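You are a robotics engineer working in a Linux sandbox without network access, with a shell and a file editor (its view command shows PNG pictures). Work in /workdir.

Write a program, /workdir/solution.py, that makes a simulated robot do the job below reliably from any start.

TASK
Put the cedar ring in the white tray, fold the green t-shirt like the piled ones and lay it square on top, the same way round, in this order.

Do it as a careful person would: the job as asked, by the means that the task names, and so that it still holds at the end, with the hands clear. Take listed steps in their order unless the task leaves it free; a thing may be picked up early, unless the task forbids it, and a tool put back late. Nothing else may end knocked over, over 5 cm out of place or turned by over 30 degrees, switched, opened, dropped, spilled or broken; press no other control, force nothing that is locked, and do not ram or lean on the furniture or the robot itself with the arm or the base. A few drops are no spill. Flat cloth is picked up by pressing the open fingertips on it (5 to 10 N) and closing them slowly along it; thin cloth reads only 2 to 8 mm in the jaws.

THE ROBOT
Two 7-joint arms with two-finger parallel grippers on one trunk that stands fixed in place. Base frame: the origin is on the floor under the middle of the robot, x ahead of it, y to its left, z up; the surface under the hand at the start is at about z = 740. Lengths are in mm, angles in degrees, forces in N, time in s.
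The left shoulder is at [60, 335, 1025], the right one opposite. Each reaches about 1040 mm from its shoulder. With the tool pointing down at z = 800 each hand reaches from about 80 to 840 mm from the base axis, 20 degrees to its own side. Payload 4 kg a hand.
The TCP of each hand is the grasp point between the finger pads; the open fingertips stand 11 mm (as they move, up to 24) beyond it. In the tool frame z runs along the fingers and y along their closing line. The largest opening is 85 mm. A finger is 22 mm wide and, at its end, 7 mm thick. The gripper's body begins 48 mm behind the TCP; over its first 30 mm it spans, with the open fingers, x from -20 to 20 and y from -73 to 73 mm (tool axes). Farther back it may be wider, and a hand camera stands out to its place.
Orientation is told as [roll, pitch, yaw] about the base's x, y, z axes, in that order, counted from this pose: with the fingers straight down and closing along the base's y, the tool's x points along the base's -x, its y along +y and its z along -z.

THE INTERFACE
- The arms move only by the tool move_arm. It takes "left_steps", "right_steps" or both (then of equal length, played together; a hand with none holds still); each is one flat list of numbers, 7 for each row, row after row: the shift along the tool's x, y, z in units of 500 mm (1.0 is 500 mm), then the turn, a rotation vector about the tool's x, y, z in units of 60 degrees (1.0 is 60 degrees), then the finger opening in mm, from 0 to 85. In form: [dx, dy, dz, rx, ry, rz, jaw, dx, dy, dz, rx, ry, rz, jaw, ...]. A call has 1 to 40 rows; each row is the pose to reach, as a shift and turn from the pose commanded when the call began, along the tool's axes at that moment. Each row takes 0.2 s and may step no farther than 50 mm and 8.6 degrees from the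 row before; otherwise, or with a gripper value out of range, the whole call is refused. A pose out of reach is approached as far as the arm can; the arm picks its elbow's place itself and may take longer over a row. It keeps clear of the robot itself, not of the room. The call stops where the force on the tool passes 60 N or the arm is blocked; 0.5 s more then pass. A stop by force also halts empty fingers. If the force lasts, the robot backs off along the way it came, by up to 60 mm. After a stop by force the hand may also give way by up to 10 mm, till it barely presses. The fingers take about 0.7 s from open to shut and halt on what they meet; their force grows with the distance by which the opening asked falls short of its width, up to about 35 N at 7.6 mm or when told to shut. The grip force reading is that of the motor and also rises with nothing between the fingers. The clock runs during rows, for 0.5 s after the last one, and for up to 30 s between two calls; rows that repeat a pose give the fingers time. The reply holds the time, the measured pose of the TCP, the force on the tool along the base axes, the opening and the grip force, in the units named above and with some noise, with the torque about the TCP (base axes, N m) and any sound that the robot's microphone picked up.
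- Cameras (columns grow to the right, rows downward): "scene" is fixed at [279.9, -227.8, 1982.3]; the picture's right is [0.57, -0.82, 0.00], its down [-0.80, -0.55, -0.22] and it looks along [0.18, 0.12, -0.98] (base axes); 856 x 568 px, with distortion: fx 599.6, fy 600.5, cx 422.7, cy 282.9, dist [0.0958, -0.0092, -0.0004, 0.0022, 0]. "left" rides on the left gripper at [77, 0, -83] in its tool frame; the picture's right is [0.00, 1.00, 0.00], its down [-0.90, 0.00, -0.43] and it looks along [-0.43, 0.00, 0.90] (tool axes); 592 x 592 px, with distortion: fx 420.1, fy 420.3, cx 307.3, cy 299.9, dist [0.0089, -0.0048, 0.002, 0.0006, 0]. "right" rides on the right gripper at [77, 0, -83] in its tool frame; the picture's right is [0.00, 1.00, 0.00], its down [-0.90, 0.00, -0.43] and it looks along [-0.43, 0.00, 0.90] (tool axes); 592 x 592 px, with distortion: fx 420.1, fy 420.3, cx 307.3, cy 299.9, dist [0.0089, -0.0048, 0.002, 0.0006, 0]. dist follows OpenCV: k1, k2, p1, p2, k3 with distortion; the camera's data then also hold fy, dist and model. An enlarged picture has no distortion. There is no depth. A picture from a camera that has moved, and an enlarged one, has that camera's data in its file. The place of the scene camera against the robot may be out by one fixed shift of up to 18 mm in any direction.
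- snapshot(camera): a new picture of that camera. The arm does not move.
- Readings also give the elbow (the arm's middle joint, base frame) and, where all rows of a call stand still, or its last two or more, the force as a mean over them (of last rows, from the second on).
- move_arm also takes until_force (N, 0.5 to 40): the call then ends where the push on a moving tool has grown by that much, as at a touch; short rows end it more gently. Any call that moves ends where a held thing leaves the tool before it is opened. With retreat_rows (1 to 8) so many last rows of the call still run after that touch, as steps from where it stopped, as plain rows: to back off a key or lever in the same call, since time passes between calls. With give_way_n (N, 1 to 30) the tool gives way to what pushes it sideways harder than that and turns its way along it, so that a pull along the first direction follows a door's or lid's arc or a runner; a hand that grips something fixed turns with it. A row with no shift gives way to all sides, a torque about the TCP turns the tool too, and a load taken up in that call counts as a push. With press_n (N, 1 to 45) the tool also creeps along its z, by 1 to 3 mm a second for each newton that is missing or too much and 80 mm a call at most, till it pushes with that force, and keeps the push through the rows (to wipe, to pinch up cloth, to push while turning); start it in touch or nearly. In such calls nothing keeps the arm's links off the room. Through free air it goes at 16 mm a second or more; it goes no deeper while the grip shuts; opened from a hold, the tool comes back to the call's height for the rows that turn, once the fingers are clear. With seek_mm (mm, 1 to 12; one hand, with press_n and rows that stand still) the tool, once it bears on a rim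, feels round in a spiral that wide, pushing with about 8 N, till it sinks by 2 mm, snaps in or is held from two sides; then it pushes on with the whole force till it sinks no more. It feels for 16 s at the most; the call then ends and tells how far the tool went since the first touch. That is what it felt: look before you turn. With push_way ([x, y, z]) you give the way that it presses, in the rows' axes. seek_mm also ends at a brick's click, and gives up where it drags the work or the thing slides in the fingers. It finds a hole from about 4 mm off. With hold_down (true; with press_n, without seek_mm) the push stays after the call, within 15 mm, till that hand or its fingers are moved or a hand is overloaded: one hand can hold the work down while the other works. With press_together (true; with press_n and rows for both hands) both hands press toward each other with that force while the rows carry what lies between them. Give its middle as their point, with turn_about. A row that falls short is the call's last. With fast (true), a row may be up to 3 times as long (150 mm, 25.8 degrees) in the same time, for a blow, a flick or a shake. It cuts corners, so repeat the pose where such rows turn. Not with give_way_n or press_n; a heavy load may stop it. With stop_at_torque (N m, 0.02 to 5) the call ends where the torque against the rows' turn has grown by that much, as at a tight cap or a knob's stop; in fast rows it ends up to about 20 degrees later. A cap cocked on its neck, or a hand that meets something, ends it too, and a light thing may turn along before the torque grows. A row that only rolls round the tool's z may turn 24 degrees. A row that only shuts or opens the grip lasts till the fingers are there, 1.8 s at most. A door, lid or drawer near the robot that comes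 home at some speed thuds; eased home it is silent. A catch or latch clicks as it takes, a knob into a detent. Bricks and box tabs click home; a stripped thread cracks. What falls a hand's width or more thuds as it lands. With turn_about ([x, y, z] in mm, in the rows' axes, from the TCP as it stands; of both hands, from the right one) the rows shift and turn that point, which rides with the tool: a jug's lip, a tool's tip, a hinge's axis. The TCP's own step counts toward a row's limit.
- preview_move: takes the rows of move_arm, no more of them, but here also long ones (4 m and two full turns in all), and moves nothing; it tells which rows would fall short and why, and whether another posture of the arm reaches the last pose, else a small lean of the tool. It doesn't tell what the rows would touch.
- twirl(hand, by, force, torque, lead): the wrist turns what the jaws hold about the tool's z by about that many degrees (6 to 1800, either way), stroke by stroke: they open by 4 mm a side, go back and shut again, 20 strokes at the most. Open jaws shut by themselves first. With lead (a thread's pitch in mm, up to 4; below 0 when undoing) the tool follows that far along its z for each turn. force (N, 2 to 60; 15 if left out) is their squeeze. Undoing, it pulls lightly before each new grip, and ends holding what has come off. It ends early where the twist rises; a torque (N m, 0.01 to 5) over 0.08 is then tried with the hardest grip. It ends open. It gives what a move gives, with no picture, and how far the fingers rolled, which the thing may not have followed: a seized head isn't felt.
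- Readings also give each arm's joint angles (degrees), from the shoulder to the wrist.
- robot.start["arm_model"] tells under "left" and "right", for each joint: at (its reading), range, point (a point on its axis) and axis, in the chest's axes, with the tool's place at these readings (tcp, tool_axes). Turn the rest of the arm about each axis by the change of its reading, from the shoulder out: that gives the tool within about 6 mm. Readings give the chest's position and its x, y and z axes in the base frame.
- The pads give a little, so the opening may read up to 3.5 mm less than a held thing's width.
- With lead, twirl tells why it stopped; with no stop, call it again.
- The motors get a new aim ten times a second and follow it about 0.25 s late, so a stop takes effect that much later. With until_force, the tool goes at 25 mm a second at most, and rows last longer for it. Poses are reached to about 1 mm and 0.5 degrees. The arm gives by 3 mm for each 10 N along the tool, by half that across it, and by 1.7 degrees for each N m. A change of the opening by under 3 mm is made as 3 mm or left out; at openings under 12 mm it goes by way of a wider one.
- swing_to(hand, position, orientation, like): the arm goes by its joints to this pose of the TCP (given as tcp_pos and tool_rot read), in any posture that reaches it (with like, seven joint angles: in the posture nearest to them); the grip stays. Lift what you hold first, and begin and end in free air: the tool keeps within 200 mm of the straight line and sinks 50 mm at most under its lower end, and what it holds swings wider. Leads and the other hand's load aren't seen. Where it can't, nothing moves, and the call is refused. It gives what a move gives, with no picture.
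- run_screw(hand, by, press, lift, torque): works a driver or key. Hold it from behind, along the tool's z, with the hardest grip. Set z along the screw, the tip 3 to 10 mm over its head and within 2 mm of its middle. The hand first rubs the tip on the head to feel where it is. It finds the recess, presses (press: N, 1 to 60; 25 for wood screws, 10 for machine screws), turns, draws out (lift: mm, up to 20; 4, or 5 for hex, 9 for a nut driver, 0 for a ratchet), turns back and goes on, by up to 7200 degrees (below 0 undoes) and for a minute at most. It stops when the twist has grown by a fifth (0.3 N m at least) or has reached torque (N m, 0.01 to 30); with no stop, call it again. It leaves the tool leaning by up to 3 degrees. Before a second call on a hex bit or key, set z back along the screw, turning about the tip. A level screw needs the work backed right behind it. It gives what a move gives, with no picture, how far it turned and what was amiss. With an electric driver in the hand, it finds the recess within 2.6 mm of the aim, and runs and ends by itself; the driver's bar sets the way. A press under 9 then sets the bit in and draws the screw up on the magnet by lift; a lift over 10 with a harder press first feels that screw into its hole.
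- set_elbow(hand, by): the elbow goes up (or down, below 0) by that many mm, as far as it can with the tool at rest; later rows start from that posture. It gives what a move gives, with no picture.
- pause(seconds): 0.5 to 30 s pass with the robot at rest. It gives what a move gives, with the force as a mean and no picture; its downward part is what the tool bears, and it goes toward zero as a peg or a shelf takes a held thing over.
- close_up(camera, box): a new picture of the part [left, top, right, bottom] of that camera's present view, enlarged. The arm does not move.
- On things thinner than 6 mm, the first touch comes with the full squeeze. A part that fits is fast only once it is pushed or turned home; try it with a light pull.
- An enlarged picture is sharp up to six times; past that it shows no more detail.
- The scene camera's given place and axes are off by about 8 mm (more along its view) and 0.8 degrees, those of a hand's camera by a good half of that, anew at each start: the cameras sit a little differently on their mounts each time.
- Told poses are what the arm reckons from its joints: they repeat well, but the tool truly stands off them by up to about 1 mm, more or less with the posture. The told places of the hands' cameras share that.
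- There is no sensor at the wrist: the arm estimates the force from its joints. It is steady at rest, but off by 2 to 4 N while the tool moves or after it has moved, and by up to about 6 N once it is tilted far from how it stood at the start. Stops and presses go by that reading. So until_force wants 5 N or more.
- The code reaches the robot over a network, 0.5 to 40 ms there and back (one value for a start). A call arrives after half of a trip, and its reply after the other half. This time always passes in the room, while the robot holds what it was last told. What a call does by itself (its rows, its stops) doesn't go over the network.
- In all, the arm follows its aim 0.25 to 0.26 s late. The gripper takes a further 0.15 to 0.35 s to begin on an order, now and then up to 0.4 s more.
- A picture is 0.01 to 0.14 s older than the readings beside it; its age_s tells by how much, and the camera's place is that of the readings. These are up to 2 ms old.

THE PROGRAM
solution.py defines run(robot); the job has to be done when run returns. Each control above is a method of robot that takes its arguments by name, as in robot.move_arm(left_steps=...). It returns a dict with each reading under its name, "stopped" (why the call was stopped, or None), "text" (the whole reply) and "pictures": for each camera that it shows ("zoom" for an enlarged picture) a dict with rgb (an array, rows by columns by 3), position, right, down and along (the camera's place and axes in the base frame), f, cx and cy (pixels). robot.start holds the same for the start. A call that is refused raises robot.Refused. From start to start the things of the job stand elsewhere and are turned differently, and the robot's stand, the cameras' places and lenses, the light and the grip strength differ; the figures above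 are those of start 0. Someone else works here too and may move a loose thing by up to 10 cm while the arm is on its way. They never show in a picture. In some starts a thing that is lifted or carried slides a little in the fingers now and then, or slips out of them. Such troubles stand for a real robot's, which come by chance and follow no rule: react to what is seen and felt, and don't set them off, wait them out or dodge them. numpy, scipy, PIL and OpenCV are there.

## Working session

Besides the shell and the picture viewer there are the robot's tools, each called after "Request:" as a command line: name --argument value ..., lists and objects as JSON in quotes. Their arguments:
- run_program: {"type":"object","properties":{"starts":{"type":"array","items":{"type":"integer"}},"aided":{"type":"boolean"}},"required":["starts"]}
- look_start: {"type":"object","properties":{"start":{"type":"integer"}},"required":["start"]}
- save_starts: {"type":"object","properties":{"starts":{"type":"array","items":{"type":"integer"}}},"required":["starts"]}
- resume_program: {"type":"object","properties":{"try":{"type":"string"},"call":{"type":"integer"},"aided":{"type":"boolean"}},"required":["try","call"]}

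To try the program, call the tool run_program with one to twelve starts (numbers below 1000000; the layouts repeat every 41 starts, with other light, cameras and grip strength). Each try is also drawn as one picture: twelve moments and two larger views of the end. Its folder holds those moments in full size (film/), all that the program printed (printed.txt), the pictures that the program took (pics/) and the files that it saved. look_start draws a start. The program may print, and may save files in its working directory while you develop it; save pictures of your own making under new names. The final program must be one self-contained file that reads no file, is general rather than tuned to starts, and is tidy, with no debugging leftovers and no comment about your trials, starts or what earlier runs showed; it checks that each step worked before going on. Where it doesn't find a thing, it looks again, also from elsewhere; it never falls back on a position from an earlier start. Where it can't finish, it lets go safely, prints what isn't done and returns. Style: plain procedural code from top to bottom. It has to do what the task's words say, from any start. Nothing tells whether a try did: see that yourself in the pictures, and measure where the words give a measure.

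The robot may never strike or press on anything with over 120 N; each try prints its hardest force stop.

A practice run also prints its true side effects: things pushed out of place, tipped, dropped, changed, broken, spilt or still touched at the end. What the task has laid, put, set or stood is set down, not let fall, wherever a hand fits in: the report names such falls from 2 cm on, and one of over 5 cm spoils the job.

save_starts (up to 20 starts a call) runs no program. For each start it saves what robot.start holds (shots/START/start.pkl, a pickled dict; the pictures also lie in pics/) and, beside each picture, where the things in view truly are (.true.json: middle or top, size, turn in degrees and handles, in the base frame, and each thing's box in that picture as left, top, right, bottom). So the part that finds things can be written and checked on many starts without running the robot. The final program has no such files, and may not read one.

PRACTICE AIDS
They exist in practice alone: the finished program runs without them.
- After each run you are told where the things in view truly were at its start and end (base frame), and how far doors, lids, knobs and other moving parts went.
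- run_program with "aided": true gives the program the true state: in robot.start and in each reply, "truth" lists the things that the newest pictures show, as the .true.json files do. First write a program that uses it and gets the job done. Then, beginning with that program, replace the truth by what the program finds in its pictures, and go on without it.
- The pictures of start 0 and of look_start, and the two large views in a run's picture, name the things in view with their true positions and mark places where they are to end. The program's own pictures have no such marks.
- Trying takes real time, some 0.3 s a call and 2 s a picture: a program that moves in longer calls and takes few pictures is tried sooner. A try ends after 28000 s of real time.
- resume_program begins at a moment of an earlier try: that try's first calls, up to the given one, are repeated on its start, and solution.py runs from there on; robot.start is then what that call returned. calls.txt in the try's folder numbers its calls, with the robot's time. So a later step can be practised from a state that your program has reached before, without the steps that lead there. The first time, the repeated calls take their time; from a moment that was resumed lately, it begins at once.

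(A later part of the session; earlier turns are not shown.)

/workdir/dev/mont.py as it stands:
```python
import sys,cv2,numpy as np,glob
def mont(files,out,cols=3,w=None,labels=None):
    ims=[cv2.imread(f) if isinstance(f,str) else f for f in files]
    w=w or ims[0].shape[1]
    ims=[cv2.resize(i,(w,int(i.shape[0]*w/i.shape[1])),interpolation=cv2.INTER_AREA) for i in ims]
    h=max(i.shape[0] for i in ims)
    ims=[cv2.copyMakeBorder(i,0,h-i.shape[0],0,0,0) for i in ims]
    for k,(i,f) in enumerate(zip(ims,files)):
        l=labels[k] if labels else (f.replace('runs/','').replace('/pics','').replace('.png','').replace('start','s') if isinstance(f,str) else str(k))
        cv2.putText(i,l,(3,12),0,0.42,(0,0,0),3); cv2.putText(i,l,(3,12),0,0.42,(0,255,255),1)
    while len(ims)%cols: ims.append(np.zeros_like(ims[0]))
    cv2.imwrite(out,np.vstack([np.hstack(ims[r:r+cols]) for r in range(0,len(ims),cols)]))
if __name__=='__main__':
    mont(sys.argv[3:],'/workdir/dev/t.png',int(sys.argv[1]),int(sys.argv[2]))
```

Request:
run_program --starts '[13,14,23,11,9,2,3,4,6,7,8,0]' --aided true

```text
start 13: the program ran to its end; ended at 183 s after 75 calls; force stops 0; side effects: none; picture: runs/020_start13/film.png
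truly, at the start (base frame, mm): cedar ring middle [485.0, 455.0, 790.0], turned -81.0 degrees; tee tray top [717.0, -460.0, 744.0], turned -90.0 degrees; green t-shirt middle [568.0, 4.0, 772.0], its own corners (two of the hem, then the upper outer ends) [[489.0, 0.0, 741.0], [561.0, 9.0, 741.0], [617.0, -94.0, 741.0], [513.0, 81.0, 741.0]], the middle of its top edge [652.0, -18.0, 745.0], 20% lying open; folded orange t-shirt middle [486.0, 460.0, 771.0], turned -89.0 degrees; folded red t-shirt middle [485.0, 452.0, 750.0], turned -91.0 degrees; blue shorts middle [721.0, 430.0, 775.0], its own corners (two of the hem, then the upper outer ends) [[672.0, 446.0, 745.0], [714.0, 330.0, 745.0], [755.0, 379.0, 745.0], [752.0, 423.0, 745.0]], the middle of its top edge [815.0, 459.0, 749.0], 26% lying open; tub middle [717.0, 430.0, 777.0], turned -90.0 degrees
truly, at the end (base frame, mm): cedar ring middle [701.0, -466.0, 752.0], turned -77.0 degrees; tee tray top [717.0, -460.0, 744.0], turned -90.0 degrees; green t-shirt middle [565.0, -6.0, 745.0], its own corners (two of the hem, then the upper outer ends) [[777.0, 152.0, 761.0], [785.0, -150.0, 750.0], [449.0, -225.0, 752.0], [438.0, 143.0, 755.0]], the middle of its top edge [372.0, -10.0, 746.0], 90% lying open; brush middle [520.0, -485.0, 784.0], turned -88.0 degrees; folded grey shorts middle [486.0, -482.0, 763.0], turned -89.0 degrees; white tray middle [717.0, -460.0, 765.0], turned -90.0 degrees; folded black shorts middle [473.0, -492.0, 747.0], turned -91.0 degrees; candelabra leaflet middle [929.0, -275.0, 873.0], turned -90.0 degrees

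start 14: the program ran to its end; ended at 323 s after 125 calls; force stops 0; side effects: none; picture: runs/020_start14/film.png
truly, at the start (base frame, mm): cedar ring middle [535.0, 455.0, 790.0], turned -81.0 degrees; tee tray top [767.0, -460.0, 744.0], turned -90.0 degrees; green t-shirt middle [612.0, -14.0, 772.0], its own corners (two of the hem, then the upper outer ends) [[691.0, -10.0, 741.0], [619.0, -19.0, 741.0], [563.0, 84.0, 741.0], [667.0, -91.0, 741.0]], the middle of its top edge [528.0, 8.0, 745.0], 20% lying open; folded orange t-shirt middle [536.0, 460.0, 771.0], turned -89.0 degrees; cedar block middle [495.0, -485.0, 779.0], turned -73.0 degrees; folded red t-shirt middle [535.0, 452.0, 750.0], turned -91.0 degrees; folded grey shorts middle [536.0, -482.0, 763.0], turned -89.0 degrees
truly, at the end (base frame, mm): cedar ring middle [752.0, -448.0, 752.0], turned -75.0 degrees; tee tray top [768.0, -460.0, 744.0], turned -90.0 degrees; green t-shirt middle [522.0, 472.0, 796.0], its own corners (two of the hem, then the upper outer ends) [[588.0, 506.0, 788.0], [587.0, 444.0, 792.0], [523.0, 494.0, 809.0], [542.0, 520.0, 795.0]], the middle of its top edge [644.0, 472.0, 783.0], 27% lying open; folded orange t-shirt middle [536.0, 460.0, 771.0], turned -89.0 degrees; folded red t-shirt middle [535.0, 451.0, 750.0], turned -91.0 degrees; cedar block middle [495.0, -485.0, 779.0], turned -73.0 degrees; folded grey shorts middle [536.0, -482.0, 763.0], turned -89.0 degrees; brush middle [570.0, -485.0, 784.0], turned -88.0 degrees; folded black shorts middle [523.0, -492.0, 747.0], turned -91.0 degrees; blue shorts middle [771.0, 429.0, 775.0], its own corners (two of the hem, then the upper outer ends) [[722.0, 446.0, 745.0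], [764.0, 330.0, 745.0], [805.0, 378.0, 745.0], [802.0, 423.0, 745.0]], the middle of its top edge [865.0, 459.0, 749.0], 26% lying open; tub middle [767.0, 430.0, 777.0], turned -90.0 degrees

start 23: the program ran to its end; ended at 222 s after 92 calls; force stops 0; side effects: kid tee is still touched; picture: runs/020_start23/film.png
truly, at the start (base frame, mm): cedar ring middle [535.0, 555.0, 790.0], turned -81.0 degrees; tee tray top [767.0, -360.0, 744.0], turned -90.0 degrees; green t-shirt middle [618.0, 104.0, 772.0], its own corners (two of the hem, then the upper outer ends) [[539.0, 99.0, 741.0], [611.0, 108.0, 741.0], [667.0, 6.0, 741.0], [563.0, 181.0, 741.0]], the middle of its top edge [702.0, 82.0, 745.0], 20% lying open; folded orange t-shirt middle [536.0, 560.0, 771.0], turned -89.0 degrees; cedar block middle [495.0, -385.0, 779.0], turned -73.0 degrees; folded red t-shirt middle [535.0, 552.0, 750.0], turned -91.0 degrees; folded grey shorts middle [536.0, -382.0, 763.0], turned -89.0 degrees; brush middle [570.0, -385.0, 784.0], turned -88.0 degrees; folded black shorts middle [523.0, -392.0, 747.0], turned -91.0 degrees
truly, at the end (base frame, mm): cedar ring middle [740.0, -363.0, 752.0], turned -79.0 degrees; tee tray top [767.0, -360.0, 744.0], turned -90.0 degrees; green t-shirt middle [617.0, 39.0, 752.0], its own corners (two of the hem, then the upper outer ends) [[835.0, 50.0, 756.0], [834.0, 16.0, 755.0], [521.0, 79.0, 757.0], [520.0, -9.0, 776.0]], the middle of its top edge [441.0, 25.0, 788.0], 47% lying open; folded grey shorts middle [536.0, -382.0, 763.0], turned -89.0 degrees; cedar block middle [495.0, -385.0, 779.0], turned -73.0 degrees; folded black shorts middle [523.0, -392.0, 747.0], turned -91.0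 degrees; brush middle [570.0, -385.0, 784.0], turned -88.0 degrees

start 11: the program ran to its end; ended at 293 s after 116 calls; force stops 0; side effects: none; picture: runs/020_start11/film.png
truly, at the start (base frame, mm): cedar ring middle [435.0, 505.0, 790.0], turned -81.0 degrees; tee tray top [667.0, -410.0, 744.0], turned -90.0 degrees; green t-shirt middle [518.0, 54.0, 772.0], its own corners (two of the hem, then the upper outer ends) [[439.0, 49.0, 741.0], [511.0, 58.0, 741.0], [567.0, -44.0, 741.0], [463.0, 131.0, 741.0]], the middle of its top edge [602.0, 32.0, 745.0], 20% lying open; brush middle [470.0, -435.0, 784.0], turned -88.0 degrees; cedar block middle [395.0, -435.0, 779.0], turned -73.0 degrees; folded grey shorts middle [436.0, -432.0, 763.0], turned -89.0 degrees; folded black shorts middle [423.0, -442.0, 747.0], turned -91.0 degrees
truly, at the end (base frame, mm): cedar ring middle [646.0, -411.0, 752.0], turned -76.0 degrees; tee tray top [667.0, -410.0, 744.0], turned -90.0 degrees; green t-shirt middle [420.0, 513.0, 794.0], its own corners (two of the hem, then the upper outer ends) [[506.0, 553.0, 790.0], [501.0, 492.0, 795.0], [429.0, 553.0, 801.0], [463.0, 472.0, 792.0]], the middle of its top edge [538.0, 504.0, 783.0], 28% lying open; folded orange t-shirt middle [436.0, 510.0, 771.0], turned -89.0 degrees; cedar block middle [395.0, -435.0, 779.0], turned -73.0 degrees; brush middle [470.0, -435.0, 784.0], turned -88.0 degrees; folded red t-shirt middle [435.0, 502.0, 750.0], turned -91.0 degrees; folded grey shorts middle [436.0, -432.0, 763.0], turned -89.0 degrees; folded black shorts middle [423.0, -442.0, 747.0], turned -91.0 degrees; blue shorts middle [671.0, 479.0, 775.0], its own corners (two of the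 hem, then the upper outer ends) [[622.0, 496.0, 745.0], [664.0, 380.0, 745.0], [705.0, 428.0, 745.0], [702.0, 473.0, 745.0]], the middle of its top edge [765.0, 509.0, 749.0], 26% lying open; tub middle [667.0, 480.0, 777.0], turned -90.0 degrees; white tray middle [667.0, -410.0, 765.0], turned -90.0 degrees

start 9: the program ran to its end; ended at 173 s after 76 calls; force stops 0; side effects: none; picture: runs/020_start9/film.png
truly, at the start (base frame, mm): cedar ring middle [535.0, 505.0, 790.0], turned -81.0 degrees; tee tray top [767.0, -410.0, 744.0], turned -90.0 degrees; green t-shirt middle [612.0, 36.0, 772.0], its own corners (two of the hem, then the upper outer ends) [[691.0, 40.0, 741.0], [619.0, 31.0, 741.0], [563.0, 134.0, 741.0], [667.0, -41.0, 741.0]], the middle of its top edge [528.0, 58.0, 745.0], 20% lying open; brush middle [570.0, -435.0, 784.0], turned -88.0 degrees; cedar block middle [495.0, -435.0, 779.0], turned -73.0 degrees; folded grey shorts middle [536.0, -432.0, 763.0], turned -89.0 degrees; folded black shorts middle [523.0, -442.0, 747.0], turned -91.0 degrees
truly, at the end (base frame, mm): cedar ring middle [751.0, -411.0, 752.0], turned -75.0 degrees; tee tray top [767.0, -410.0, 744.0], turned -90.0 degrees; green t-shirt middle [616.0, -8.0, 744.0], its own corners (two of the hem, then the upper outer ends) [[824.0, 145.0, 756.0], [825.0, -150.0, 759.0], [527.0, -226.0, 749.0], [505.0, 222.0, 757.0]], the middle of its top edge [427.0, -20.0, 746.0], 92% lying open; brush middle [570.0, -435.0, 784.0], turned -88.0 degrees; folded grey shorts middle [536.0, -432.0, 763.0], turned -89.0 degrees; folded black shorts middle [523.0, -442.0, 747.0], turned -91.0 degrees; white tray middle [767.0, -410.0, 765.0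], turned -90.0 degrees; candelabra leaflet middle [979.0, -225.0, 873.0], turned -90.0 degrees

start 2: the program ran to its end; ended at 287 s after 110 calls; force stops 0; side effects: none; picture: runs/020_start2/film.png
truly, at the start (base frame, mm): cedar ring middle [435.0, 455.0, 790.0], turned -81.0 degrees; tee tray top [667.0, -460.0, 744.0], turned -90.0 degrees; green t-shirt middle [518.0, 4.0, 772.0], its own corners (two of the hem, then the upper outer ends) [[439.0, -1.0, 741.0], [511.0, 8.0, 741.0], [567.0, -94.0, 741.0], [463.0, 81.0, 741.0]], the middle of its top edge [602.0, -18.0, 745.0], 20% lying open; folded orange t-shirt middle [436.0, 460.0, 771.0], turned -89.0 degrees; folded red t-shirt middle [435.0, 452.0, 750.0], turned -91.0 degrees
truly, at the end (base frame, mm): cedar ring middle [650.0, -459.0, 752.0], turned -75.0 degrees; tee tray top [667.0, -460.0, 744.0], turned -90.0 degrees; green t-shirt middle [511.0, -5.0, 745.0], its own corners (two of the hem, then the upper outer ends) [[730.0, 155.0, 751.0], [740.0, -149.0, 745.0], [437.0, -161.0, 749.0], [369.0, 138.0, 761.0]], the middle of its top edge [318.0, -17.0, 745.0], 90% lying open; box leaflet middle [879.0, 245.0, 873.0], turned -90.0 degrees; candelabra leaflet middle [879.0, -275.0, 873.0], turned -90.0 degrees; blue shorts middle [671.0, 429.0, 775.0], its own corners (two of the hem, then the upper outer ends) [[622.0, 446.0, 745.0], [664.0, 330.0, 745.0], [705.0, 378.0, 745.0], [702.0, 423.0, 745.0]], the middle of its top edge [765.0, 459.0, 749.0], 26% lying open; tub middle [667.0, 430.0, 777.0], turned -90.0 degrees; white tray middle [667.0, -460.0, 765.0], turned -90.0 degrees; brush middle [470.0, -485.0, 784.0], turned -88.0 degrees; folded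 orange t-shirt middle [436.0, 460.0, 771.0], turned -89.0 degrees; folded red t-shirt middle [435.0, 452.0, 750.0], turned -91.0 degrees

start 3: the program ran to its end; ended at 304 s after 118 calls; force stops 0; side effects: none; picture: runs/020_start3/film.png
truly, at the start (base frame, mm): cedar ring middle [385.0, 555.0, 790.0], turned -81.0 degrees; tee tray top [617.0, -360.0, 744.0], turned -90.0 degrees; green t-shirt middle [468.0, 104.0, 772.0], its own corners (two of the hem, then the upper outer ends) [[389.0, 100.0, 741.0], [461.0, 109.0, 741.0], [517.0, 6.0, 741.0], [413.0, 181.0, 741.0]], the middle of its top edge [552.0, 82.0, 745.0], 20% lying open; blue shorts middle [621.0, 530.0, 775.0], its own corners (two of the hem, then the upper outer ends) [[572.0, 546.0, 745.0], [614.0, 430.0, 745.0], [655.0, 478.0, 745.0], [652.0, 523.0, 745.0]], the middle of its top edge [715.0, 559.0, 749.0], 26% lying open; folded orange t-shirt middle [386.0, 560.0, 771.0], turned -89.0 degrees; tub middle [617.0, 530.0, 777.0], turned -90.0 degrees; folded red t-shirt middle [385.0, 552.0, 750.0], turned -91.0 degrees; box leaflet middle [829.0, 345.0, 873.0], turned -90.0 degrees
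truly, at the end (base frame, mm): cedar ring middle [593.0, -356.0, 752.0], turned -74.0 degrees; tee tray top [617.0, -360.0, 744.0], turned -90.0 degrees; green t-shirt middle [467.0, 27.0, 745.0], its own corners (two of the hem, then the upper outer ends) [[691.0, 187.0, 750.0], [687.0, -107.0, 750.0], [388.0, -127.0, 747.0], [332.0, 196.0, 761.0]], the middle of its top edge [269.0, 27.0, 742.0], 90% lying open; candelabra leaflet middle [829.0, -175.0, 873.0], turned -90.0 degrees; box leaflet middle [829.0, 345.0, 873.0], turned -90.0 degrees; white tray middle [617.0, -360.0, 765.0], turned -90.0 degrees; blue shorts middle [621.0, 530.0, 775.0], its own corners (two of the hem, then the upper outer ends) [[572.0, 546.0, 745.0], [614.0, 430.0, 745.0], [655.0, 478.0, 745.0], [652.0, 523.0, 745.0]], the middle of its top edge [715.0, 559.0, 749.0], 26% lying open; brush middle [420.0, -385.0, 784.0], turned -88.0 degrees; tub middle [617.0, 530.0, 777.0], turned -90.0 degrees; folded grey shorts middle [386.0, -382.0, 763.0], turned -89.0 degrees; folded black shorts middle [373.0, -392.0, 747.0], turned -91.0 degrees; cedar block middle [345.0, -385.0, 779.0], turned -73.0 degrees

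start 4: the program ran to its end; ended at 280 s after 108 calls; force stops 0; side effects: kid tee is still touched; picture: runs/020_start4/film.png
truly, at the start (base frame, mm): cedar ring middle [385.0, 605.0, 790.0], turned -81.0 degrees; tee tray top [617.0, -310.0, 744.0], turned -90.0 degrees; green t-shirt middle [468.0, 154.0, 772.0], its own corners (two of the hem, then the upper outer ends) [[389.0, 150.0, 741.0], [461.0, 159.0, 741.0], [517.0, 56.0, 741.0], [413.0, 231.0, 741.0]], the middle of its top edge [552.0, 132.0, 745.0], 20% lying open; folded orange t-shirt middle [386.0, 610.0, 771.0], turned -89.0 degrees; blue shorts middle [621.0, 580.0, 775.0], its own corners (two of the hem, then the upper outer ends) [[572.0, 596.0, 745.0], [614.0, 480.0, 745.0], [655.0, 528.0, 745.0], [652.0, 573.0, 745.0]], the middle of its top edge [715.0, 609.0, 749.0], 26% lying open; folded red t-shirt middle [385.0, 602.0, 750.0], turned -91.0 degrees; tub middle [617.0, 580.0, 777.0], turned -90.0 degrees; box leaflet middle [829.0, 395.0, 873.0], turned -90.0 degrees; brush middle [420.0, -335.0, 784.0], turned -88.0 degrees; cedar block middle [345.0, -335.0, 779.0], turned -73.0 degrees
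truly, at the end (base frame, mm): cedar ring middle [600.0, -303.0, 752.0], turned -75.0 degrees; tee tray top [617.0, -310.0, 744.0], turned -90.0 degrees; green t-shirt middle [373.0, 615.0, 798.0], its own corners (two of the hem, then the upper outer ends) [[454.0, 638.0, 786.0], [453.0, 584.0, 792.0], [394.0, 647.0, 800.0], [342.0, 615.0, 793.0]], the middle of its top edge [494.0, 605.0, 787.0], 24% lying open; folded orange t-shirt middle [386.0, 610.0, 771.0], turned -89.0 degrees; folded red t-shirt middle [385.0, 602.0, 750.0], turned -91.0 degrees; tub middle [617.0, 580.0, 777.0], turned -90.0 degrees; blue shorts middle [621.0, 580.0, 775.0], its own corners (two of the hem, then the upper outer ends) [[572.0, 596.0, 745.0], [614.0, 480.0, 745.0], [655.0, 528.0, 745.0], [652.0, 573.0, 745.0]], the middle of its top edge [715.0, 609.0, 749.0], 26% lying open; box leaflet middle [829.0, 395.0, 873.0], turned -90.0 degrees

start 6: the program ran to its end; ended at 290 s after 115 calls; force stops 0; side effects: none; picture: runs/020_start6/film.png
truly, at the start (base frame, mm): cedar ring middle [435.0, 405.0, 790.0], turned -81.0 degrees; tee tray top [667.0, -510.0, 744.0], turned -90.0 degrees; green t-shirt middle [518.0, -46.0, 772.0], its own corners (two of the hem, then the upper outer ends) [[439.0, -51.0, 741.0], [511.0, -42.0, 741.0], [567.0, -144.0, 741.0], [463.0, 31.0, 741.0]], the middle of its top edge [602.0, -68.0, 745.0], 20% lying open; folded orange t-shirt middle [436.0, 410.0, 771.0], turned -89.0 degrees; folded red t-shirt middle [435.0, 402.0, 750.0], turned -91.0 degrees; cedar block middle [395.0, -535.0, 779.0], turned -73.0 degrees; blue shorts middle [671.0, 379.0, 775.0], its own corners (two of the hem, then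 the upper outer ends) [[622.0, 396.0, 745.0], [664.0, 280.0, 745.0], [705.0, 328.0, 745.0], [702.0, 373.0, 745.0]], the middle of its top edge [765.0, 409.0, 749.0], 26% lying open; brush middle [470.0, -535.0, 784.0], turned -88.0 degrees
truly, at the end (base frame, mm): cedar ring middle [642.0, -519.0, 752.0], turned -77.0 degrees; tee tray top [667.0, -510.0, 744.0], turned -90.0 degrees; green t-shirt middle [425.0, 420.0, 796.0], its own corners (two of the hem, then the upper outer ends) [[496.0, 453.0, 791.0], [503.0, 400.0, 791.0], [413.0, 444.0, 786.0], [427.0, 466.0, 791.0]], the middle of its top edge [547.0, 403.0, 783.0], 27% lying open; folded orange t-shirt middle [436.0, 410.0, 771.0], turned -89.0 degrees; folded red t-shirt middle [435.0, 402.0, 750.0], turned -91.0 degrees; cedar block middle [395.0, -535.0, 779.0], turned -73.0 degrees; brush middle [470.0, -535.0, 784.0], turned -88.0 degrees; folded grey shorts middle [436.0, -532.0, 763.0], turned -89.0 degrees; folded black shorts middle [423.0, -542.0, 747.0], turned -91.0 degrees; blue shorts middle [671.0, 379.0, 775.0], its own corners (two of the hem, then the upper outer ends) [[622.0, 396.0, 745.0], [664.0, 280.0, 745.0], [705.0, 328.0, 745.0], [702.0, 373.0, 745.0]], the middle of its top edge [765.0, 409.0, 749.0], 26% lying open; tub middle [667.0, 380.0, 777.0], turned -90.0 degrees; white tray middle [667.0, -510.0, 765.0], turned -90.0 degrees

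start 7: the program ran to its end; ended at 289 s after 115 calls; force stops 0; side effects: kid tee is still touched; picture: runs/020_start7/film.png
truly, at the start (base frame, mm): cedar ring middle [435.0, 605.0, 790.0], turned -81.0 degrees; tee tray top [667.0, -310.0, 744.0], turned -90.0 degrees; green t-shirt middle [512.0, 136.0, 772.0], its own corners (two of the hem, then the upper outer ends) [[591.0, 140.0, 741.0], [519.0, 131.0, 741.0], [463.0, 234.0, 741.0], [567.0, 59.0, 741.0]], the middle of its top edge [428.0, 158.0, 745.0], 20% lying open
truly, at the end (base frame, mm): cedar ring middle [647.0, -310.0, 752.0], turned -77.0 degrees; tee tray top [667.0, -310.0, 744.0], turned -90.0 degrees; green t-shirt middle [428.0, 619.0, 799.0], its own corners (two of the hem, then the upper outer ends) [[530.0, 640.0, 798.0], [525.0, 576.0, 791.0], [417.0, 628.0, 793.0], [402.0, 667.0, 795.0]], the middle of its top edge [502.0, 605.0, 803.0], 24% lying open; folded orange t-shirt middle [436.0, 610.0, 771.0], turned -89.0 degrees; folded red t-shirt middle [435.0, 602.0, 750.0], turned -91.0 degrees; tub middle [667.0, 580.0, 777.0], turned -90.0 degrees; blue shorts middle [671.0, 579.0, 775.0], its own corners (two of the hem, then the upper outer ends) [[622.0, 596.0, 745.0], [664.0, 480.0, 745.0], [705.0, 528.0, 745.0], [702.0, 573.0, 745.0]], the middle of its top edge [765.0, 609.0, 749.0], 26% lying open; box leaflet middle [879.0, 395.0, 873.0], turned -90.0 degrees

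start 8: the program ran to its end; ended at 187 s after 81 calls; force stops 0; side effects: none; picture: runs/020_start8/film.png
truly, at the start (base frame, mm): cedar ring middle [535.0, 605.0, 790.0], turned -81.0 degrees; tee tray top [767.0, -310.0, 744.0], turned -90.0 degrees; green t-shirt middle [612.0, 136.0, 772.0], its own corners (two of the hem, then the upper outer ends) [[691.0, 140.0, 741.0], [619.0, 131.0, 741.0], [563.0, 234.0, 741.0], [667.0, 59.0, 741.0]], the middle of its top edge [528.0, 158.0, 745.0], 20% lying open; folded orange t-shirt middle [536.0, 610.0, 771.0], turned -89.0 degrees; folded red t-shirt middle [535.0, 602.0, 750.0], turned -91.0 degrees; cedar block middle [495.0, -335.0, 779.0], turned -73.0 degrees; brush middle [570.0, -335.0, 784.0], turned -88.0 degrees; folded grey shorts middle [536.0, -332.0, 763.0], turned -89.0 degrees; folded black shorts middle [523.0, -342.0, 747.0], turned -91.0 degrees
truly, at the end (base frame, mm): cedar ring middle [748.0, -324.0, 752.0], turned -75.0 degrees; tee tray top [767.0, -310.0, 744.0], turned -90.0 degrees; green t-shirt middle [625.0, 80.0, 744.0], its own corners (two of the hem, then the upper outer ends) [[839.0, 240.0, 749.0], [848.0, -66.0, 757.0], [519.0, -144.0, 754.0], [508.0, 308.0, 751.0]], the middle of its top edge [429.0, 75.0, 742.0], 95% lying open; brush middle [570.0, -335.0, 784.0], turned -88.0 degrees; folded grey shorts middle [536.0, -332.0, 763.0], turned -89.0 degrees; cedar block middle [495.0, -335.0, 779.0], turned -73.0 degrees; folded black shorts middle [523.0, -342.0, 747.0], turned -91.0 degrees; white tray middle [767.0, -310.0, 765.0], turned -90.0 degrees; candelabra leaflet middle [979.0, -125.0, 873.0], turned -90.0 degrees

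start 0: the program ran to its end; ended at 256 s after 110 calls; force stops 0; side effects: none; picture: runs/020_start0/film.png
truly, at the start (base frame, mm): cedar ring middle [485.0, 405.0, 790.0], turned -81.0 degrees; tee tray top [717.0, -510.0, 744.0], turned -90.0 degrees; green t-shirt middle [562.0, -64.0, 772.0], its own corners (two of the hem, then the upper outer ends) [[641.0, -60.0, 741.0], [569.0, -69.0, 741.0], [513.0, 34.0, 741.0], [617.0, -141.0, 741.0]], the middle of its top edge [478.0, -42.0, 745.0], 20% lying open; folded orange t-shirt middle [486.0, 410.0, 771.0], turned -89.0 degrees; folded red t-shirt middle [485.0, 402.0, 750.0], turned -91.0 degrees; blue shorts middle [721.0, 379.0, 775.0], its own corners (two of the hem, then the upper outer ends) [[672.0, 396.0, 745.0], [714.0, 280.0, 745.0], [755.0, 328.0, 745.0], [752.0, 373.0, 745.0]], the middle of its top edge [815.0, 409.0, 749.0], 26% lying open; tub middle [717.0, 380.0, 777.0], turned -90.0 degrees; cedar block middle [445.0, -535.0, 779.0], turned -73.0 degrees
truly, at the end (base frame, mm): cedar ring middle [697.0, -508.0, 752.0], turned -75.0 degrees; tee tray top [717.0, -510.0, 744.0], turned -90.0 degrees; green t-shirt middle [468.0, 411.0, 797.0], its own corners (two of the hem, then the upper outer ends) [[563.0, 441.0, 797.0], [554.0, 387.0, 789.0], [470.0, 447.0, 805.0], [413.0, 385.0, 799.0]], the middle of its top edge [555.0, 411.0, 804.0], 24% lying open; folded orange t-shirt middle [486.0, 410.0, 771.0], turned -89.0 degrees; folded red t-shirt middle [485.0, 402.0, 750.0], turned -91.0 degrees; cedar block middle [445.0, -535.0, 779.0], turned -73.0 degrees; brush middle [520.0, -535.0, 784.0], turned -88.0 degrees; folded grey shorts middle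 [486.0, -532.0, 763.0], turned -89.0 degrees; folded black shorts middle [473.0, -542.0, 747.0], turned -91.0 degrees; blue shorts middle [721.0, 379.0, 775.0], its own corners (two of the hem, then the upper outer ends) [[672.0, 396.0, 745.0], [714.0, 280.0, 745.0], [755.0, 328.0, 745.0], [752.0, 373.0, 745.0]], the middle of its top edge [815.0, 409.0, 749.0], 26% lying open; tub middle [717.0, 380.0, 777.0], turned -90.0 degrees
```

```bash
cd /workdir/runs; for s in 13 9 8 2 3 23; do echo "== $s"; awk '/shirt: misfit/{buf=""} {buf=buf"\n"$0} END{print buf}' 020_start$s/log.txt | grep -v "pic \|hem?\|swing" | cut -c1-200 | tail -12; done
```

```text
== 13

[177.4  520] shirt: misfit 6.9 [794.3, -2.1] -179.1 mark None hem (array([ 789.3045551 , -150.72013264]), array([787.28965343, 156.18923882])) tips [[458.5, -236.4], [787.3, 156.2]]
[177.4  520] side 1 [21.6, 146.6] [335.4, 217.7]
[183.4  526] !! stopped in row 25 (left hand): the arm was blocked (arm near the other arm); the commanded pose is now the measured one [[42.1, 36.1, -29.4, 58.8, 32.7, 82.4, 115.1], [30.8, 26.8, 34.4
[183.4  526] trouble stopped in row 25 (left hand): the arm was blocked (arm near the other arm); the commanded pose is now the measured one
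== 9

[166.5  483] shirt: misfit 4.3 [849.7, -6.3] -179.4 mark None hem (array([ 845.1352323 , -156.03353356]), array([842.55519719, 150.99702979])) tips [[846.6, -154.9], [510.8, 235.2]]
[166.5  483] side 1 [18.8, 148.1] [320.5, 222.8]
[173.3  492] !! right hand out of reach, approached as far as the arm can: row 25 (row 25: the arm would meet the other arm; short by 8.0 mm and 6.0 degrees) [[48.8, 31.9, -15.0, 72.0, 40.5, 65.0, 121
[173.3  492] trouble right hand out of reach, approached as far as the arm can: row 25 (row 25: the arm would meet the other arm; short by 8.0 mm and 6.0 degrees)
== 8

[180.6  527] shirt: misfit 5.5 [849.7, 87.0] -177.9 mark None hem (array([852.03046597, -66.34323965]), array([837.10801268, 239.62784632])) tips [[852.0, -66.3], [513.6, 311.7]]
[180.6  527] side 1 [19.5, 150.6] [335.7, 215.1]
[187.3  535] !! right hand out of reach, approached as far as the arm can: row 25 (row 25: the arm would meet the other arm; short by 5.0 mm and 3.0 degrees) [[42.3, 23.8, -11.2, 83.0, 31.3, 59.8, 133
[187.3  535] trouble right hand out of reach, approached as far as the arm can: row 25 (row 25: the arm would meet the other arm; short by 5.0 mm and 3.0 degrees)
== 2

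[265.9  991] shirt: misfit 8.6 [737.1, -2.5] -179.3 mark None hem (array([ 732.35598472, -154.78327359]), array([729.04905328, 153.13548935])) tips [[732.4, -154.8], [368.8, 182.1]]
[271.6 1002] touch |l [724, 138, 738, 91, 0, 0] F [-2.8, -3.1, 2.9] jaw 30.2 0.6 |r [727, -140, 738, 271, 0, 0] F [-1.8, -0.7, 4.9] jaw 31.0 0.5
[273.5 1015] shut [2.2 1.6] |l [724, 138, 738, 91, 0, 0] F [-4.0, -3.0, 4.9] jaw 2.2 33.1 |r [727, -140, 738, 271, 0, 0] F [-1.2, -1.9, 5.9] jaw 2.5 32.9
[278.8 1042] taut |l [388, 154, 1210, 90, 10, 0] F [-1.2, -3.7, -1.1] jaw 2.2 32.6 |r [388, -154, 1210, 270, 10, 0] F [-1.5, 3.9, 0.5] jaw 2.5 33.1
[284.8 1076] laid |l [722, 149, 750, 90, 15, 0] F [-2.3, -3.9, -0.6] jaw 2.2 32.6 |r [722, -146, 750, 270, 15, 0] F [-1.7, 1.3, 1.6] jaw 2.5 32.3
[287.4 1087] trouble the shirt does not lie flat
== 3

[282.4 1031] shirt: misfit 8.1 [689.9, 23.9] -179.0 mark None hem (array([ 688.75688302, -124.15571043]), array([685.15750172, 181.44558063])) tips [[688.8, -124.2], [334.3, 216.0]]
[288.2 1043] touch |l [680, 166, 738, 91, 0, 0] F [0.3, 1.8, 5.0] jaw 30.4 0.6 |r [684, -109, 738, 271, 0, 0] F [0.2, -1.3, 4.3] jaw 30.4 1.0
[289.9 1055] shut [2.2 1.7] |l [680, 166, 738, 91, 0, 0] F [-1.1, -0.1, 6.2] jaw 3.2 21.9 |r [684, -109, 738, 271, 0, 0] F [-0.4, 0.0, 5.6] jaw 3.2 21.9
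[295.5 1087] taut |l [333, 183, 1209, 90, 10, 0] F [2.3, -4.0, 1.4] jaw 3.2 21.4 |r [334, -122, 1210, 270, 10, 0] F [-0.4, 3.6, 1.4] jaw 3.2 21.5
[301.4 1119] laid |l [667, 182, 750, 90, 15, 0] F [1.6, -1.9, 1.6] jaw 3.2 21.3 |r [665, -118, 749, 270, 15, 0] F [1.1, 1.2, 2.0] jaw 3.2 21.6
[303.9 1132] trouble the shirt does not lie flat
== 23
[175.2  531] touch |l [518, -191, 740, 179, 24, 0] F [-1.3, -0.7, 6.7] jaw 30.0 0.5 |r [827, -119, 741, 179, 36, 0] F [-0.6, 2.5, 5.4] jaw 30.4 0.4
[177.6  551] shut [1.3 1.8] |l [518, -191, 740, 179, 24, 0] F [-0.4, 0.6, 7.2] jaw 2.3 41.4 |r [827, -119, 741, 179, 36, 0] F [0.1, 4.4, 5.4] jaw 1.9 41.4
[182.6  585] over |r [829, -8, 755, 180, 20, 9] F [-0.5, 1.7, 1.0] jaw 1.9 42.2 |l [522, 70, 755, 179, 0, 0] F [0.5, -0.6, 1.7] jaw 2.3 41.4
[187.9  603] side -1 [15.0, -142.2] [325.2, -226.7]
[194.7  624] touch |l [836, 174, 740, 179, 21, 0] F [-0.4, -0.2, 3.9] jaw 30.0 0.5 |r [526, 261, 741, 179, 51, 0] F [-1.4, 1.8, 8.1] jaw 30.4 0.5
[196.5  641] shut [2.4 0.3] |l [836, 174, 739, 179, 21, 0] F [0.7, -2.1, 5.1] jaw 2.7 41.7 |r [526, 261, 743, 179, 51, 0] F [-0.7, 1.6, 7.3] jaw 2.3 42.2
[201.5  685] over |l [835, 79, 754, 180, 18, -6] F [-1.1, -0.3, 0.2] jaw 2.7 41.5 |r [524, -2, 756, 179, 0, 0] F [-0.6, 1.2, 0.9] jaw 2.3 42.0
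[207.5  711] strip [638.4, 37.3] [441.4, 174.2] -0.3
[214.6  741] touch |l [454, 106, 738, 270, 0, 0] F [1.0, 0.9, 7.2] jaw 42.6 1.6 |r [433, -25, 738, 90, 0, 0] F [-0.3, -0.4, 7.6] jaw 31.9 0.8
[220.8  815] shut [0.7 0.4] |l [454, 106, 739, 270, 0, 0] F [1.2, -2.2, 10.3] jaw 6.5 4.7 |r [433, -25, 740, 90, 0, 0] F [0.4, 1.0, 6.9] jaw 2.3 41.7
[222.0  830] !! stopped in row 4 (left hand): the held thing left the tool; the commanded pose is now the measured one [[33.2, 36.7, 8.0, 98.9, -7.0, 44.7, -111.6], [35.5, 39.1, -3.6, 91.8, 3.7, 49.1,
[222.0  830] trouble stopped in row 4 (left hand): the held thing left the tool; the commanded pose is now the measured one
```

```bash
cd /workdir/dev; python sheet.py 020 250 13,9,8,2,3,23 -5 0
```

```text
(no output)
```

View /workdir/dev/t.png

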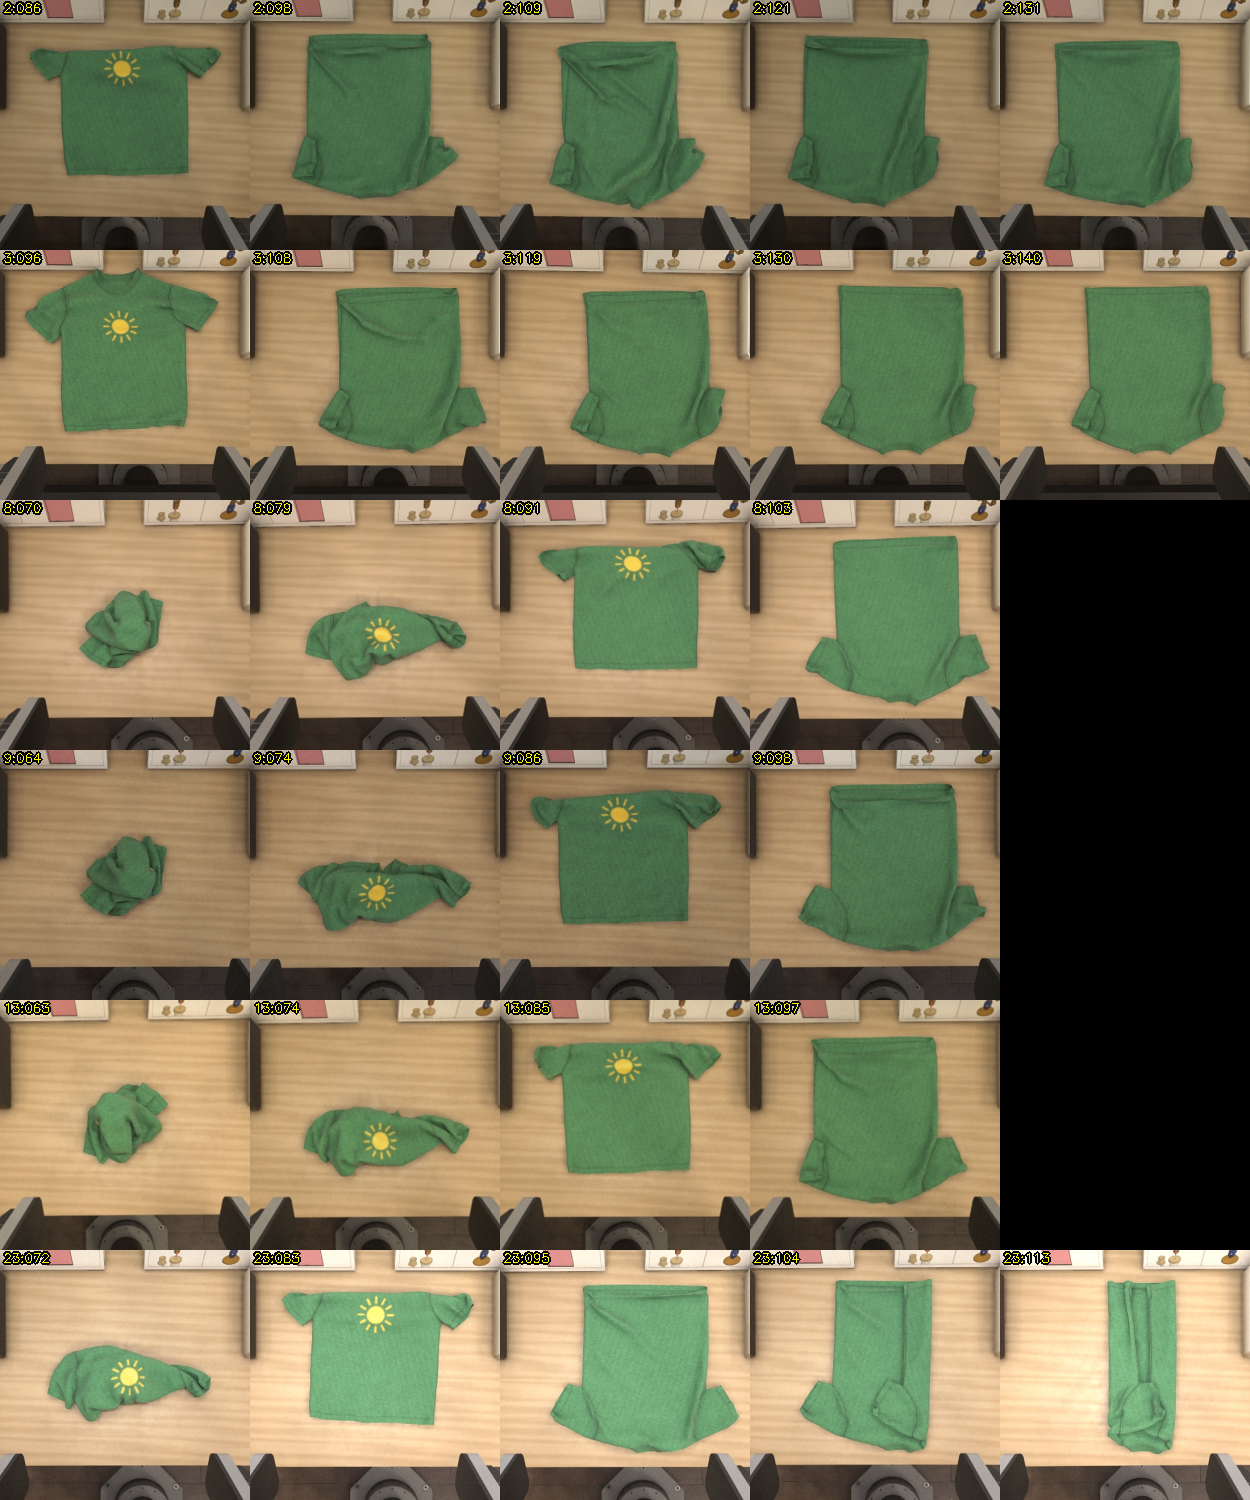

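```bash
cd /workdir/runs; for s in 13 9 8; do grep '!!' 020_start$s/log.txt | cut -c100-520; done; tail -8 020_start23/calls.txt | cut -c1-400; for s in 14 11 4 6 7 0; do echo "== $s"; awk '/shirt: misfit/{buf=""} {buf=buf"\n"$0} END{print buf}' 020_start$s/log.txt | grep -v "pic \|hem?\|swing\|touch\|over" | cut -c1-170 | tail -11; done
```

```text
mmanded pose is now the measured one [[42.1, 36.1, -29.4, 58.8, 32.7, 82.4, 115.1], [30.8, 26.8, 34.4, 88.7, -17.4, 57.5, -175.6]] {'left': [462.0, -121.0, 1043.0, -3.0, 17.0, 0.0, 30.0], 'right': [591.0, -262.0, 961.0, -3.0, 12.0, 0.0, 30.0]}
would meet the other arm; short by 8.0 mm and 6.0 degrees) [[48.8, 31.9, -15.0, 72.0, 40.5, 65.0, 121.0], [35.4, 32.6, 45.7, 84.5, -27.6, 59.0, -175.3]] {'left': [522.0, -109.0, 1033.0, -15.0, 33.0, 0.0, 30.0], 'right': [629.0, -263.0, 959.0, -10.0, 14.0, 0.0, 30.0]}
would meet the other arm; short by 5.0 mm and 3.0 degrees) [[42.3, 23.8, -11.2, 83.0, 31.3, 59.8, 133.8], [50.2, 41.9, 67.2, 84.3, -45.2, 64.1, -175.0]] {'left': [517.0, -23.0, 1027.0, -19.0, 28.0, 1.0, 30.0], 'right': [638.0, -206.0, 953.0, -16.0, 17.0, 1.0, 30.0]}
85 201.5 s move_arm
86 204.8 s move_arm
87 207.5 s move_arm
88 207.5 s snapshot
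89 212.4 s move_arm
90 214.6 s move_arm
91 220.8 s move_arm
92 222.0 s move_arm
== 14
[216.6  740] shut [1.2 1.2] |l [529, -211, 740, 180, 21, 0] F [-0.1, 0.0, 6.9] jaw 3.9 7.0 |r [819, -155, 741, 180, 27, 0] F [-2.5, -0.9, 6.2] jaw 2.3 27.7
[228.6  810] side -1 [13.3, -146.8] [344.2, -176.6]
[241.9  878] shut [1.8 1.1] |l [829, 144, 740, 180, 24, 0] F [-1.8, -2.1, 6.9] jaw 2.3 27.8 |r [498, 176, 740, 180, 15, 0] F [-1.4, -2.1, 7.1] jaw 5.9 5.5
[252.6  943] strip [631.0, 3.2] [445.9, 176.5] -0.9
[265.4 1020] shut [-0.2  1.1] |l [431, 70, 740, 269, 0, 0] F [1.6, 0.0, 5.6] jaw 0.0 22.5 |r [428, -62, 739, 89, 0, 0] F [-0.3, -0.6, 9.8] jaw 4.3 5.1
[275.2 1076] shut [1.3 1.8] |l [431, 70, 739, 269, 0, 0] F [1.6, -0.1, 9.5] jaw 3.5 28.0 |r [428, -62, 738, 89, 0, 0] F [0.2, -1.8, 11.4] jaw 3.5 28.0
[291.6 1153] packet [773.1, -1.8] [236.6, 182.7] -5.5
[300.6 1197] shut [2.2 2.8] |l [827, 57, 739, 175, 19, -12] F [-1.2, -10.4, 8.4] jaw 8.6 22.6 |r [815, -68, 738, 175, 19, 8] F [-1.0, 6.0, 9.9] jaw 9.4 27.2
[307.8 1265] hung |l [438, 513, 993, 180, 20, -1] F [-0.5, -11.3, 0.5] jaw 8.2 21.5 |r [436, 403, 994, 181, 19, 41] F [0.1, 8.6, 0.7] jaw 8.6 24.6
[311.3 1299] placed |l [587, 522, 801, 181, 20, 0] F [-2.6, -15.4, 1.5] jaw 8.6 22.8 |r [584, 405, 803, 181, 19, 41] F [-0.9, 13.4, 1.8] jaw 8.2 22.6
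[320.0 1337] result [1.9, 7.3] [237.0, 176.3] -1.7
== 11
[182.8  563] shut [0.2 0.9] |l [431, -221, 740, 180, 3, 0] F [0.3, 2.5, 6.4] jaw 2.3 20.5 |r [723, -150, 740, 180, 12, 0] F [-0.4, 1.0, 2.9] jaw 2.9 21.0
[195.2  630] side -1 [15.2, -145.7] [328.3, -229.4]
[208.1  692] shut [1.2 1.5] |l [727, 148, 740, 180, 15, 0] F [-0.7, 0.1, 5.3] jaw 2.3 20.9 |r [414, 232, 739, 180, 0, 0] F [0.6, -1.4, 4.3] jaw 3.5 3.0
[218.8  746] strip [535.3, 7.9] [443.2, 183.2] 0.0
[231.6  835] shut [-1.  -0.7] |l [339, 78, 741, 270, 0, 0] F [0.1, 1.0, 6.3] jaw 0.0 17.3 |r [332, -65, 741, 90, 0, 0] F [1.4, -0.3, 7.2] jaw 4.1 4.3
[244.6  942] shut [0.9 1.4] |l [339, 78, 739, 270, 0, 0] F [1.0, 0.9, 9.8] jaw 3.2 20.5 |r [332, -65, 739, 90, 0, 0] F [1.7, 0.1, 8.6] jaw 4.3 6.2
[260.7 1023] packet [672.1, 9.4] [231.1, 189.5] -1.0
[269.3 1082] shut [3.4 3.4] |l [719, 73, 737, 179, 0, -10] F [-0.5, -5.0, 8.0] jaw 9.9 19.2 |r [717, -56, 737, 179, 2, 10] F [0.2, 6.0, 9.8] jaw 8.4 19.2
[276.5 1148] hung |l [335, 563, 987, 182, 20, 0] F [0.6, -7.3, 1.5] jaw 8.4 15.9 |r [338, 448, 989, 182, 19, 41] F [-1.3, 5.7, 0.5] jaw 6.7 16.2
[279.9 1180] placed |l [480, 571, 800, 181, 20, 0] F [-2.2, -10.1, 2.2] jaw 8.7 17.2 |r [481, 450, 802, 182, 19, 41] F [-2.6, 9.6, 2.4] jaw 6.7 16.3
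[289.2 1221] result [-0.1, 0.1] [230.5, 188.6] -1.8
== 4
[191.4  550] shut [1.4 1.6] |l [380, -152, 739, 179, 0, 0] F [-2.1, 0.7, 5.6] jaw 2.9 31.1 |r [660, -77, 739, 179, 3, 0] F [-0.5, 0.7, 6.7] jaw 2.6 30.6
[202.2  609] side -1 [28.4, -142.3] [303.7, -222.4]
[216.1  682] shut [0.8 0.4] |l [664, 212, 740, 179, 6, 0] F [-1.0, -1.8, 5.8] jaw 3.2 31.2 |r [390, 295, 740, 179, 3, 0] F [1.0, -0.7, 5.4] jaw 3.2 7.4
[227.2  744] strip [489.5, 76.8] [427.9, 177.5] -1.8
[240.0  826] shut [-1.  -0.3] |l [300, 152, 741, 268, 0, 0] F [-1.1, 0.7, 9.8] jaw 4.8 4.9 |r [292, 16, 740, 88, 0, 0] F [1.0, 0.7, 6.5] jaw 5.1 5.1
[256.1  907] packet [629.7, 68.1] [226.0, 184.9] 0.9
[266.8  993] shut [3.  3.2] |l [672, 131, 737, 181, 0, -10] F [-2.2, -12.8, 10.6] jaw 9.0 31.0 |r [674, 6, 737, 181, 0, 10] F [0.5, 9.3, 10.3] jaw 10.2 28.8
[274.2 1075] hung |l [290, 662, 981, 181, 20, -4] F [-2.6, -14.9, 0.9] jaw 8.3 28.9 |r [286, 551, 984, 181, 19, 44] F [0.0, 10.7, 2.1] jaw 9.0 23.1
[277.5 1109] placed |l [432, 668, 799, 181, 20, -1] F [-8.3, -20.5, 6.0] jaw 8.3 29.3 |r [429, 552, 804, 181, 21, 45] F [-0.1, 17.9, 2.8] jaw 9.0 24.3
[280.3 1137] !! left hand out of reach, approached as far as the arm can: row 1 (row 1: the arm can't take that pose from this posture; short by 0.0 mm and 4.0 degrees) [
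[280.3 1137] trouble left hand out of reach, approached as far as the arm can: row 1 (row 1: the arm can't take that pose from this posture; short by 0.0 mm and 4.0 degre
== 6
[184.6  644] shut [1.1 1. ] |l [405, -235, 739, 179, -3, 0] F [1.1, -1.2, 5.0] jaw 4.1 7.4 |r [729, -177, 740, 179, 9, 0] F [-0.2, 0.5, 6.5] jaw 2.4 36.8
[194.4  719] side -1 [16.3, -145.4] [323.8, -228.9]
[206.7  784] shut [0.  1.6] |l [739, 119, 741, 179, 21, 0] F [-3.4, -0.3, 6.0] jaw 2.4 36.6 |r [433, 207, 739, 179, 6, 0] F [0.3, -0.7, 7.8] jaw 2.4 14.7
[216.8  842] strip [548.1, -20.7] [438.6, 174.3] -0.6
[228.9  925] shut [-0.3 -0. ] |l [347, 49, 740, 269, 0, 0] F [1.2, -0.8, 8.8] jaw 0.3 1.1 |r [346, -82, 740, 89, 0, 0] F [1.8, -0.1, 8.3] jaw 2.7 6.7
[241.9 1013] shut [1.  1.2] |l [347, 49, 739, 269, 0, 0] F [0.1, 1.8, 11.3] jaw 6.5 5.6 |r [346, -82, 739, 89, 0, 0] F [2.3, 1.3, 12.4] jaw 4.8 6.6
[259.7 1099] packet [681.2, -26.2] [220.2, 181.8] -2.2
[268.9 1153] shut [2.  3.6] |l [724, 35, 738, 178, 4, -10] F [0.7, -9.4, 11.5] jaw 9.2 29.3 |r [719, -88, 736, 178, 0, 10] F [1.2, 8.6, 11.6] jaw 8.3 23.0
[275.8 1216] hung |l [335, 464, 977, 181, 20, 0] F [-1.3, -10.6, 1.1] jaw 8.3 27.4 |r [337, 355, 978, 181, 19, 41] F [1.5, 7.4, 1.9] jaw 6.8 18.7
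[279.1 1244] placed |l [475, 471, 801, 181, 20, 0] F [-1.6, -13.8, 1.0] jaw 8.8 27.7 |r [476, 357, 804, 181, 19, 41] F [0.4, 10.4, 2.1] jaw 7.1 19.1
[287.4 1276] result [4.9, 6.4] [233.2, 179.4] -1.0
== 7
[204.6  652] shut [0.5 1.6] |l [411, -111, 740, 179, 3, 0] F [-0.3, 3.5, 5.2] jaw 2.4 40.9 |r [714, -69, 739, 179, 6, 0] F [0.5, 0.4, 4.3] jaw 2.4 41.2
[214.6  701] side -1 [14.5, -145.8] [346.1, -181.1]
[227.5  764] shut [1.7 1.8] |l [728, 229, 739, 179, 6, 0] F [-1.3, 1.9, 4.4] jaw 2.4 41.4 |r [397, 271, 739, 179, -6, 0] F [0.1, -0.8, 4.4] jaw 4.9 12.2
[236.5  812] strip [532.3, 87.7] [443.1, 179.9] -0.8
[249.3  903] shut [-1.2  0. ] |l [338, 161, 741, 269, 0, 0] F [-1.3, 1.2, 8.4] jaw 2.4 11.2 |r [334, 27, 740, 89, 0, 0] F [1.7, -0.2, 7.3] jaw 4.5 6.9
[266.4  984] packet [659.2, 86.6] [213.3, 182.4] 0.0
[275.6 1036] shut [3.3 3.7] |l [696, 150, 737, 180, 0, -10] F [-2.4, -8.0, 10.6] jaw 9.4 34.8 |r [696, 23, 737, 180, 4, 10] F [0.3, 8.5, 7.8] jaw 7.7 32.9
[282.8 1110] hung |l [341, 668, 977, 179, 20, -1] F [-1.4, -8.2, 1.0] jaw 9.1 34.5 |r [336, 554, 979, 180, 20, 44] F [0.2, 11.0, -3.1] jaw 6.6 31.0
[286.2 1146] placed |l [477, 671, 808, 180, 20, 0] F [-2.8, -13.9, 2.2] jaw 9.4 34.9 |r [471, 552, 811, 180, 23, 48] F [0.9, 18.0, -1.6] jaw 6.6 31.4
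[289.2 1179] !! left hand out of reach, approached as far as the arm can: row 1 (row 1: the arm can't take that pose from this posture; short by 0.0 mm and 3.0 degrees) [
[289.2 1179] trouble left hand out of reach, approached as far as the arm can: row 1 (row 1: the arm can't take that pose from this posture; short by 0.0 mm and 3.0 degre
== 0
[162.0  490] side 1 [19.2, 150.5] [332.3, 224.0]
[169.3  521] shut [1.5 1.1] |l [463, -240, 739, 180, 9, 0] F [-1.9, 3.1, 4.4] jaw 2.4 34.7 |r [777, -168, 741, 180, 24, 0] F [-0.7, 3.3, 4.0] jaw 2.4 34.7
[179.4  578] side -1 [18.3, -149.7] [325.7, -231.2]
[187.1  606] shut [0.6 2. ] |l [779, 132, 741, 180, 30, 0] F [-2.2, 1.3, 5.3] jaw 2.4 34.7 |r [471, 215, 739, 180, 15, 0] F [0.2, 0.1, 3.7] jaw 2.8 34.4
[197.1  663] strip [584.5, -11.1] [442.7, 174.3] 0.4
[208.9  731] shut [-0.5  0.9] |l [385, 55, 740, 270, 0, 0] F [1.0, 1.2, 6.6] jaw 2.8 6.4 |r [382, -75, 739, 90, 0, 0] F [0.2, 0.1, 7.6] jaw 2.4 34.8
[224.9  809] packet [712.4, -10.1] [218.7, 181.2] 0.0
[234.1  883] shut [2.8 3. ] |l [752, 53, 738, 180, 8, -10] F [-1.4, -6.8, 7.4] jaw 8.0 18.8 |r [752, -73, 737, 180, 6, 10] F [-1.0, 6.3, 8.1] jaw 9.6 30.8
[240.6  972] hung |l [387, 465, 976, 182, 20, 0] F [-0.6, -6.1, -1.5] jaw 7.6 18.2 |r [388, 353, 975, 182, 18, 41] F [0.0, 7.9, -2.9] jaw 8.8 27.4
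[243.9 1009] placed |l [524, 470, 800, 181, 20, 0] F [-0.8, -10.9, 1.2] jaw 7.6 18.9 |r [526, 354, 802, 182, 18, 41] F [-2.1, 12.5, -1.2] jaw 8.8 27.7
[253.6 1060] result [-0.5, 0.1] [219.2, 179.8] -0.8
```

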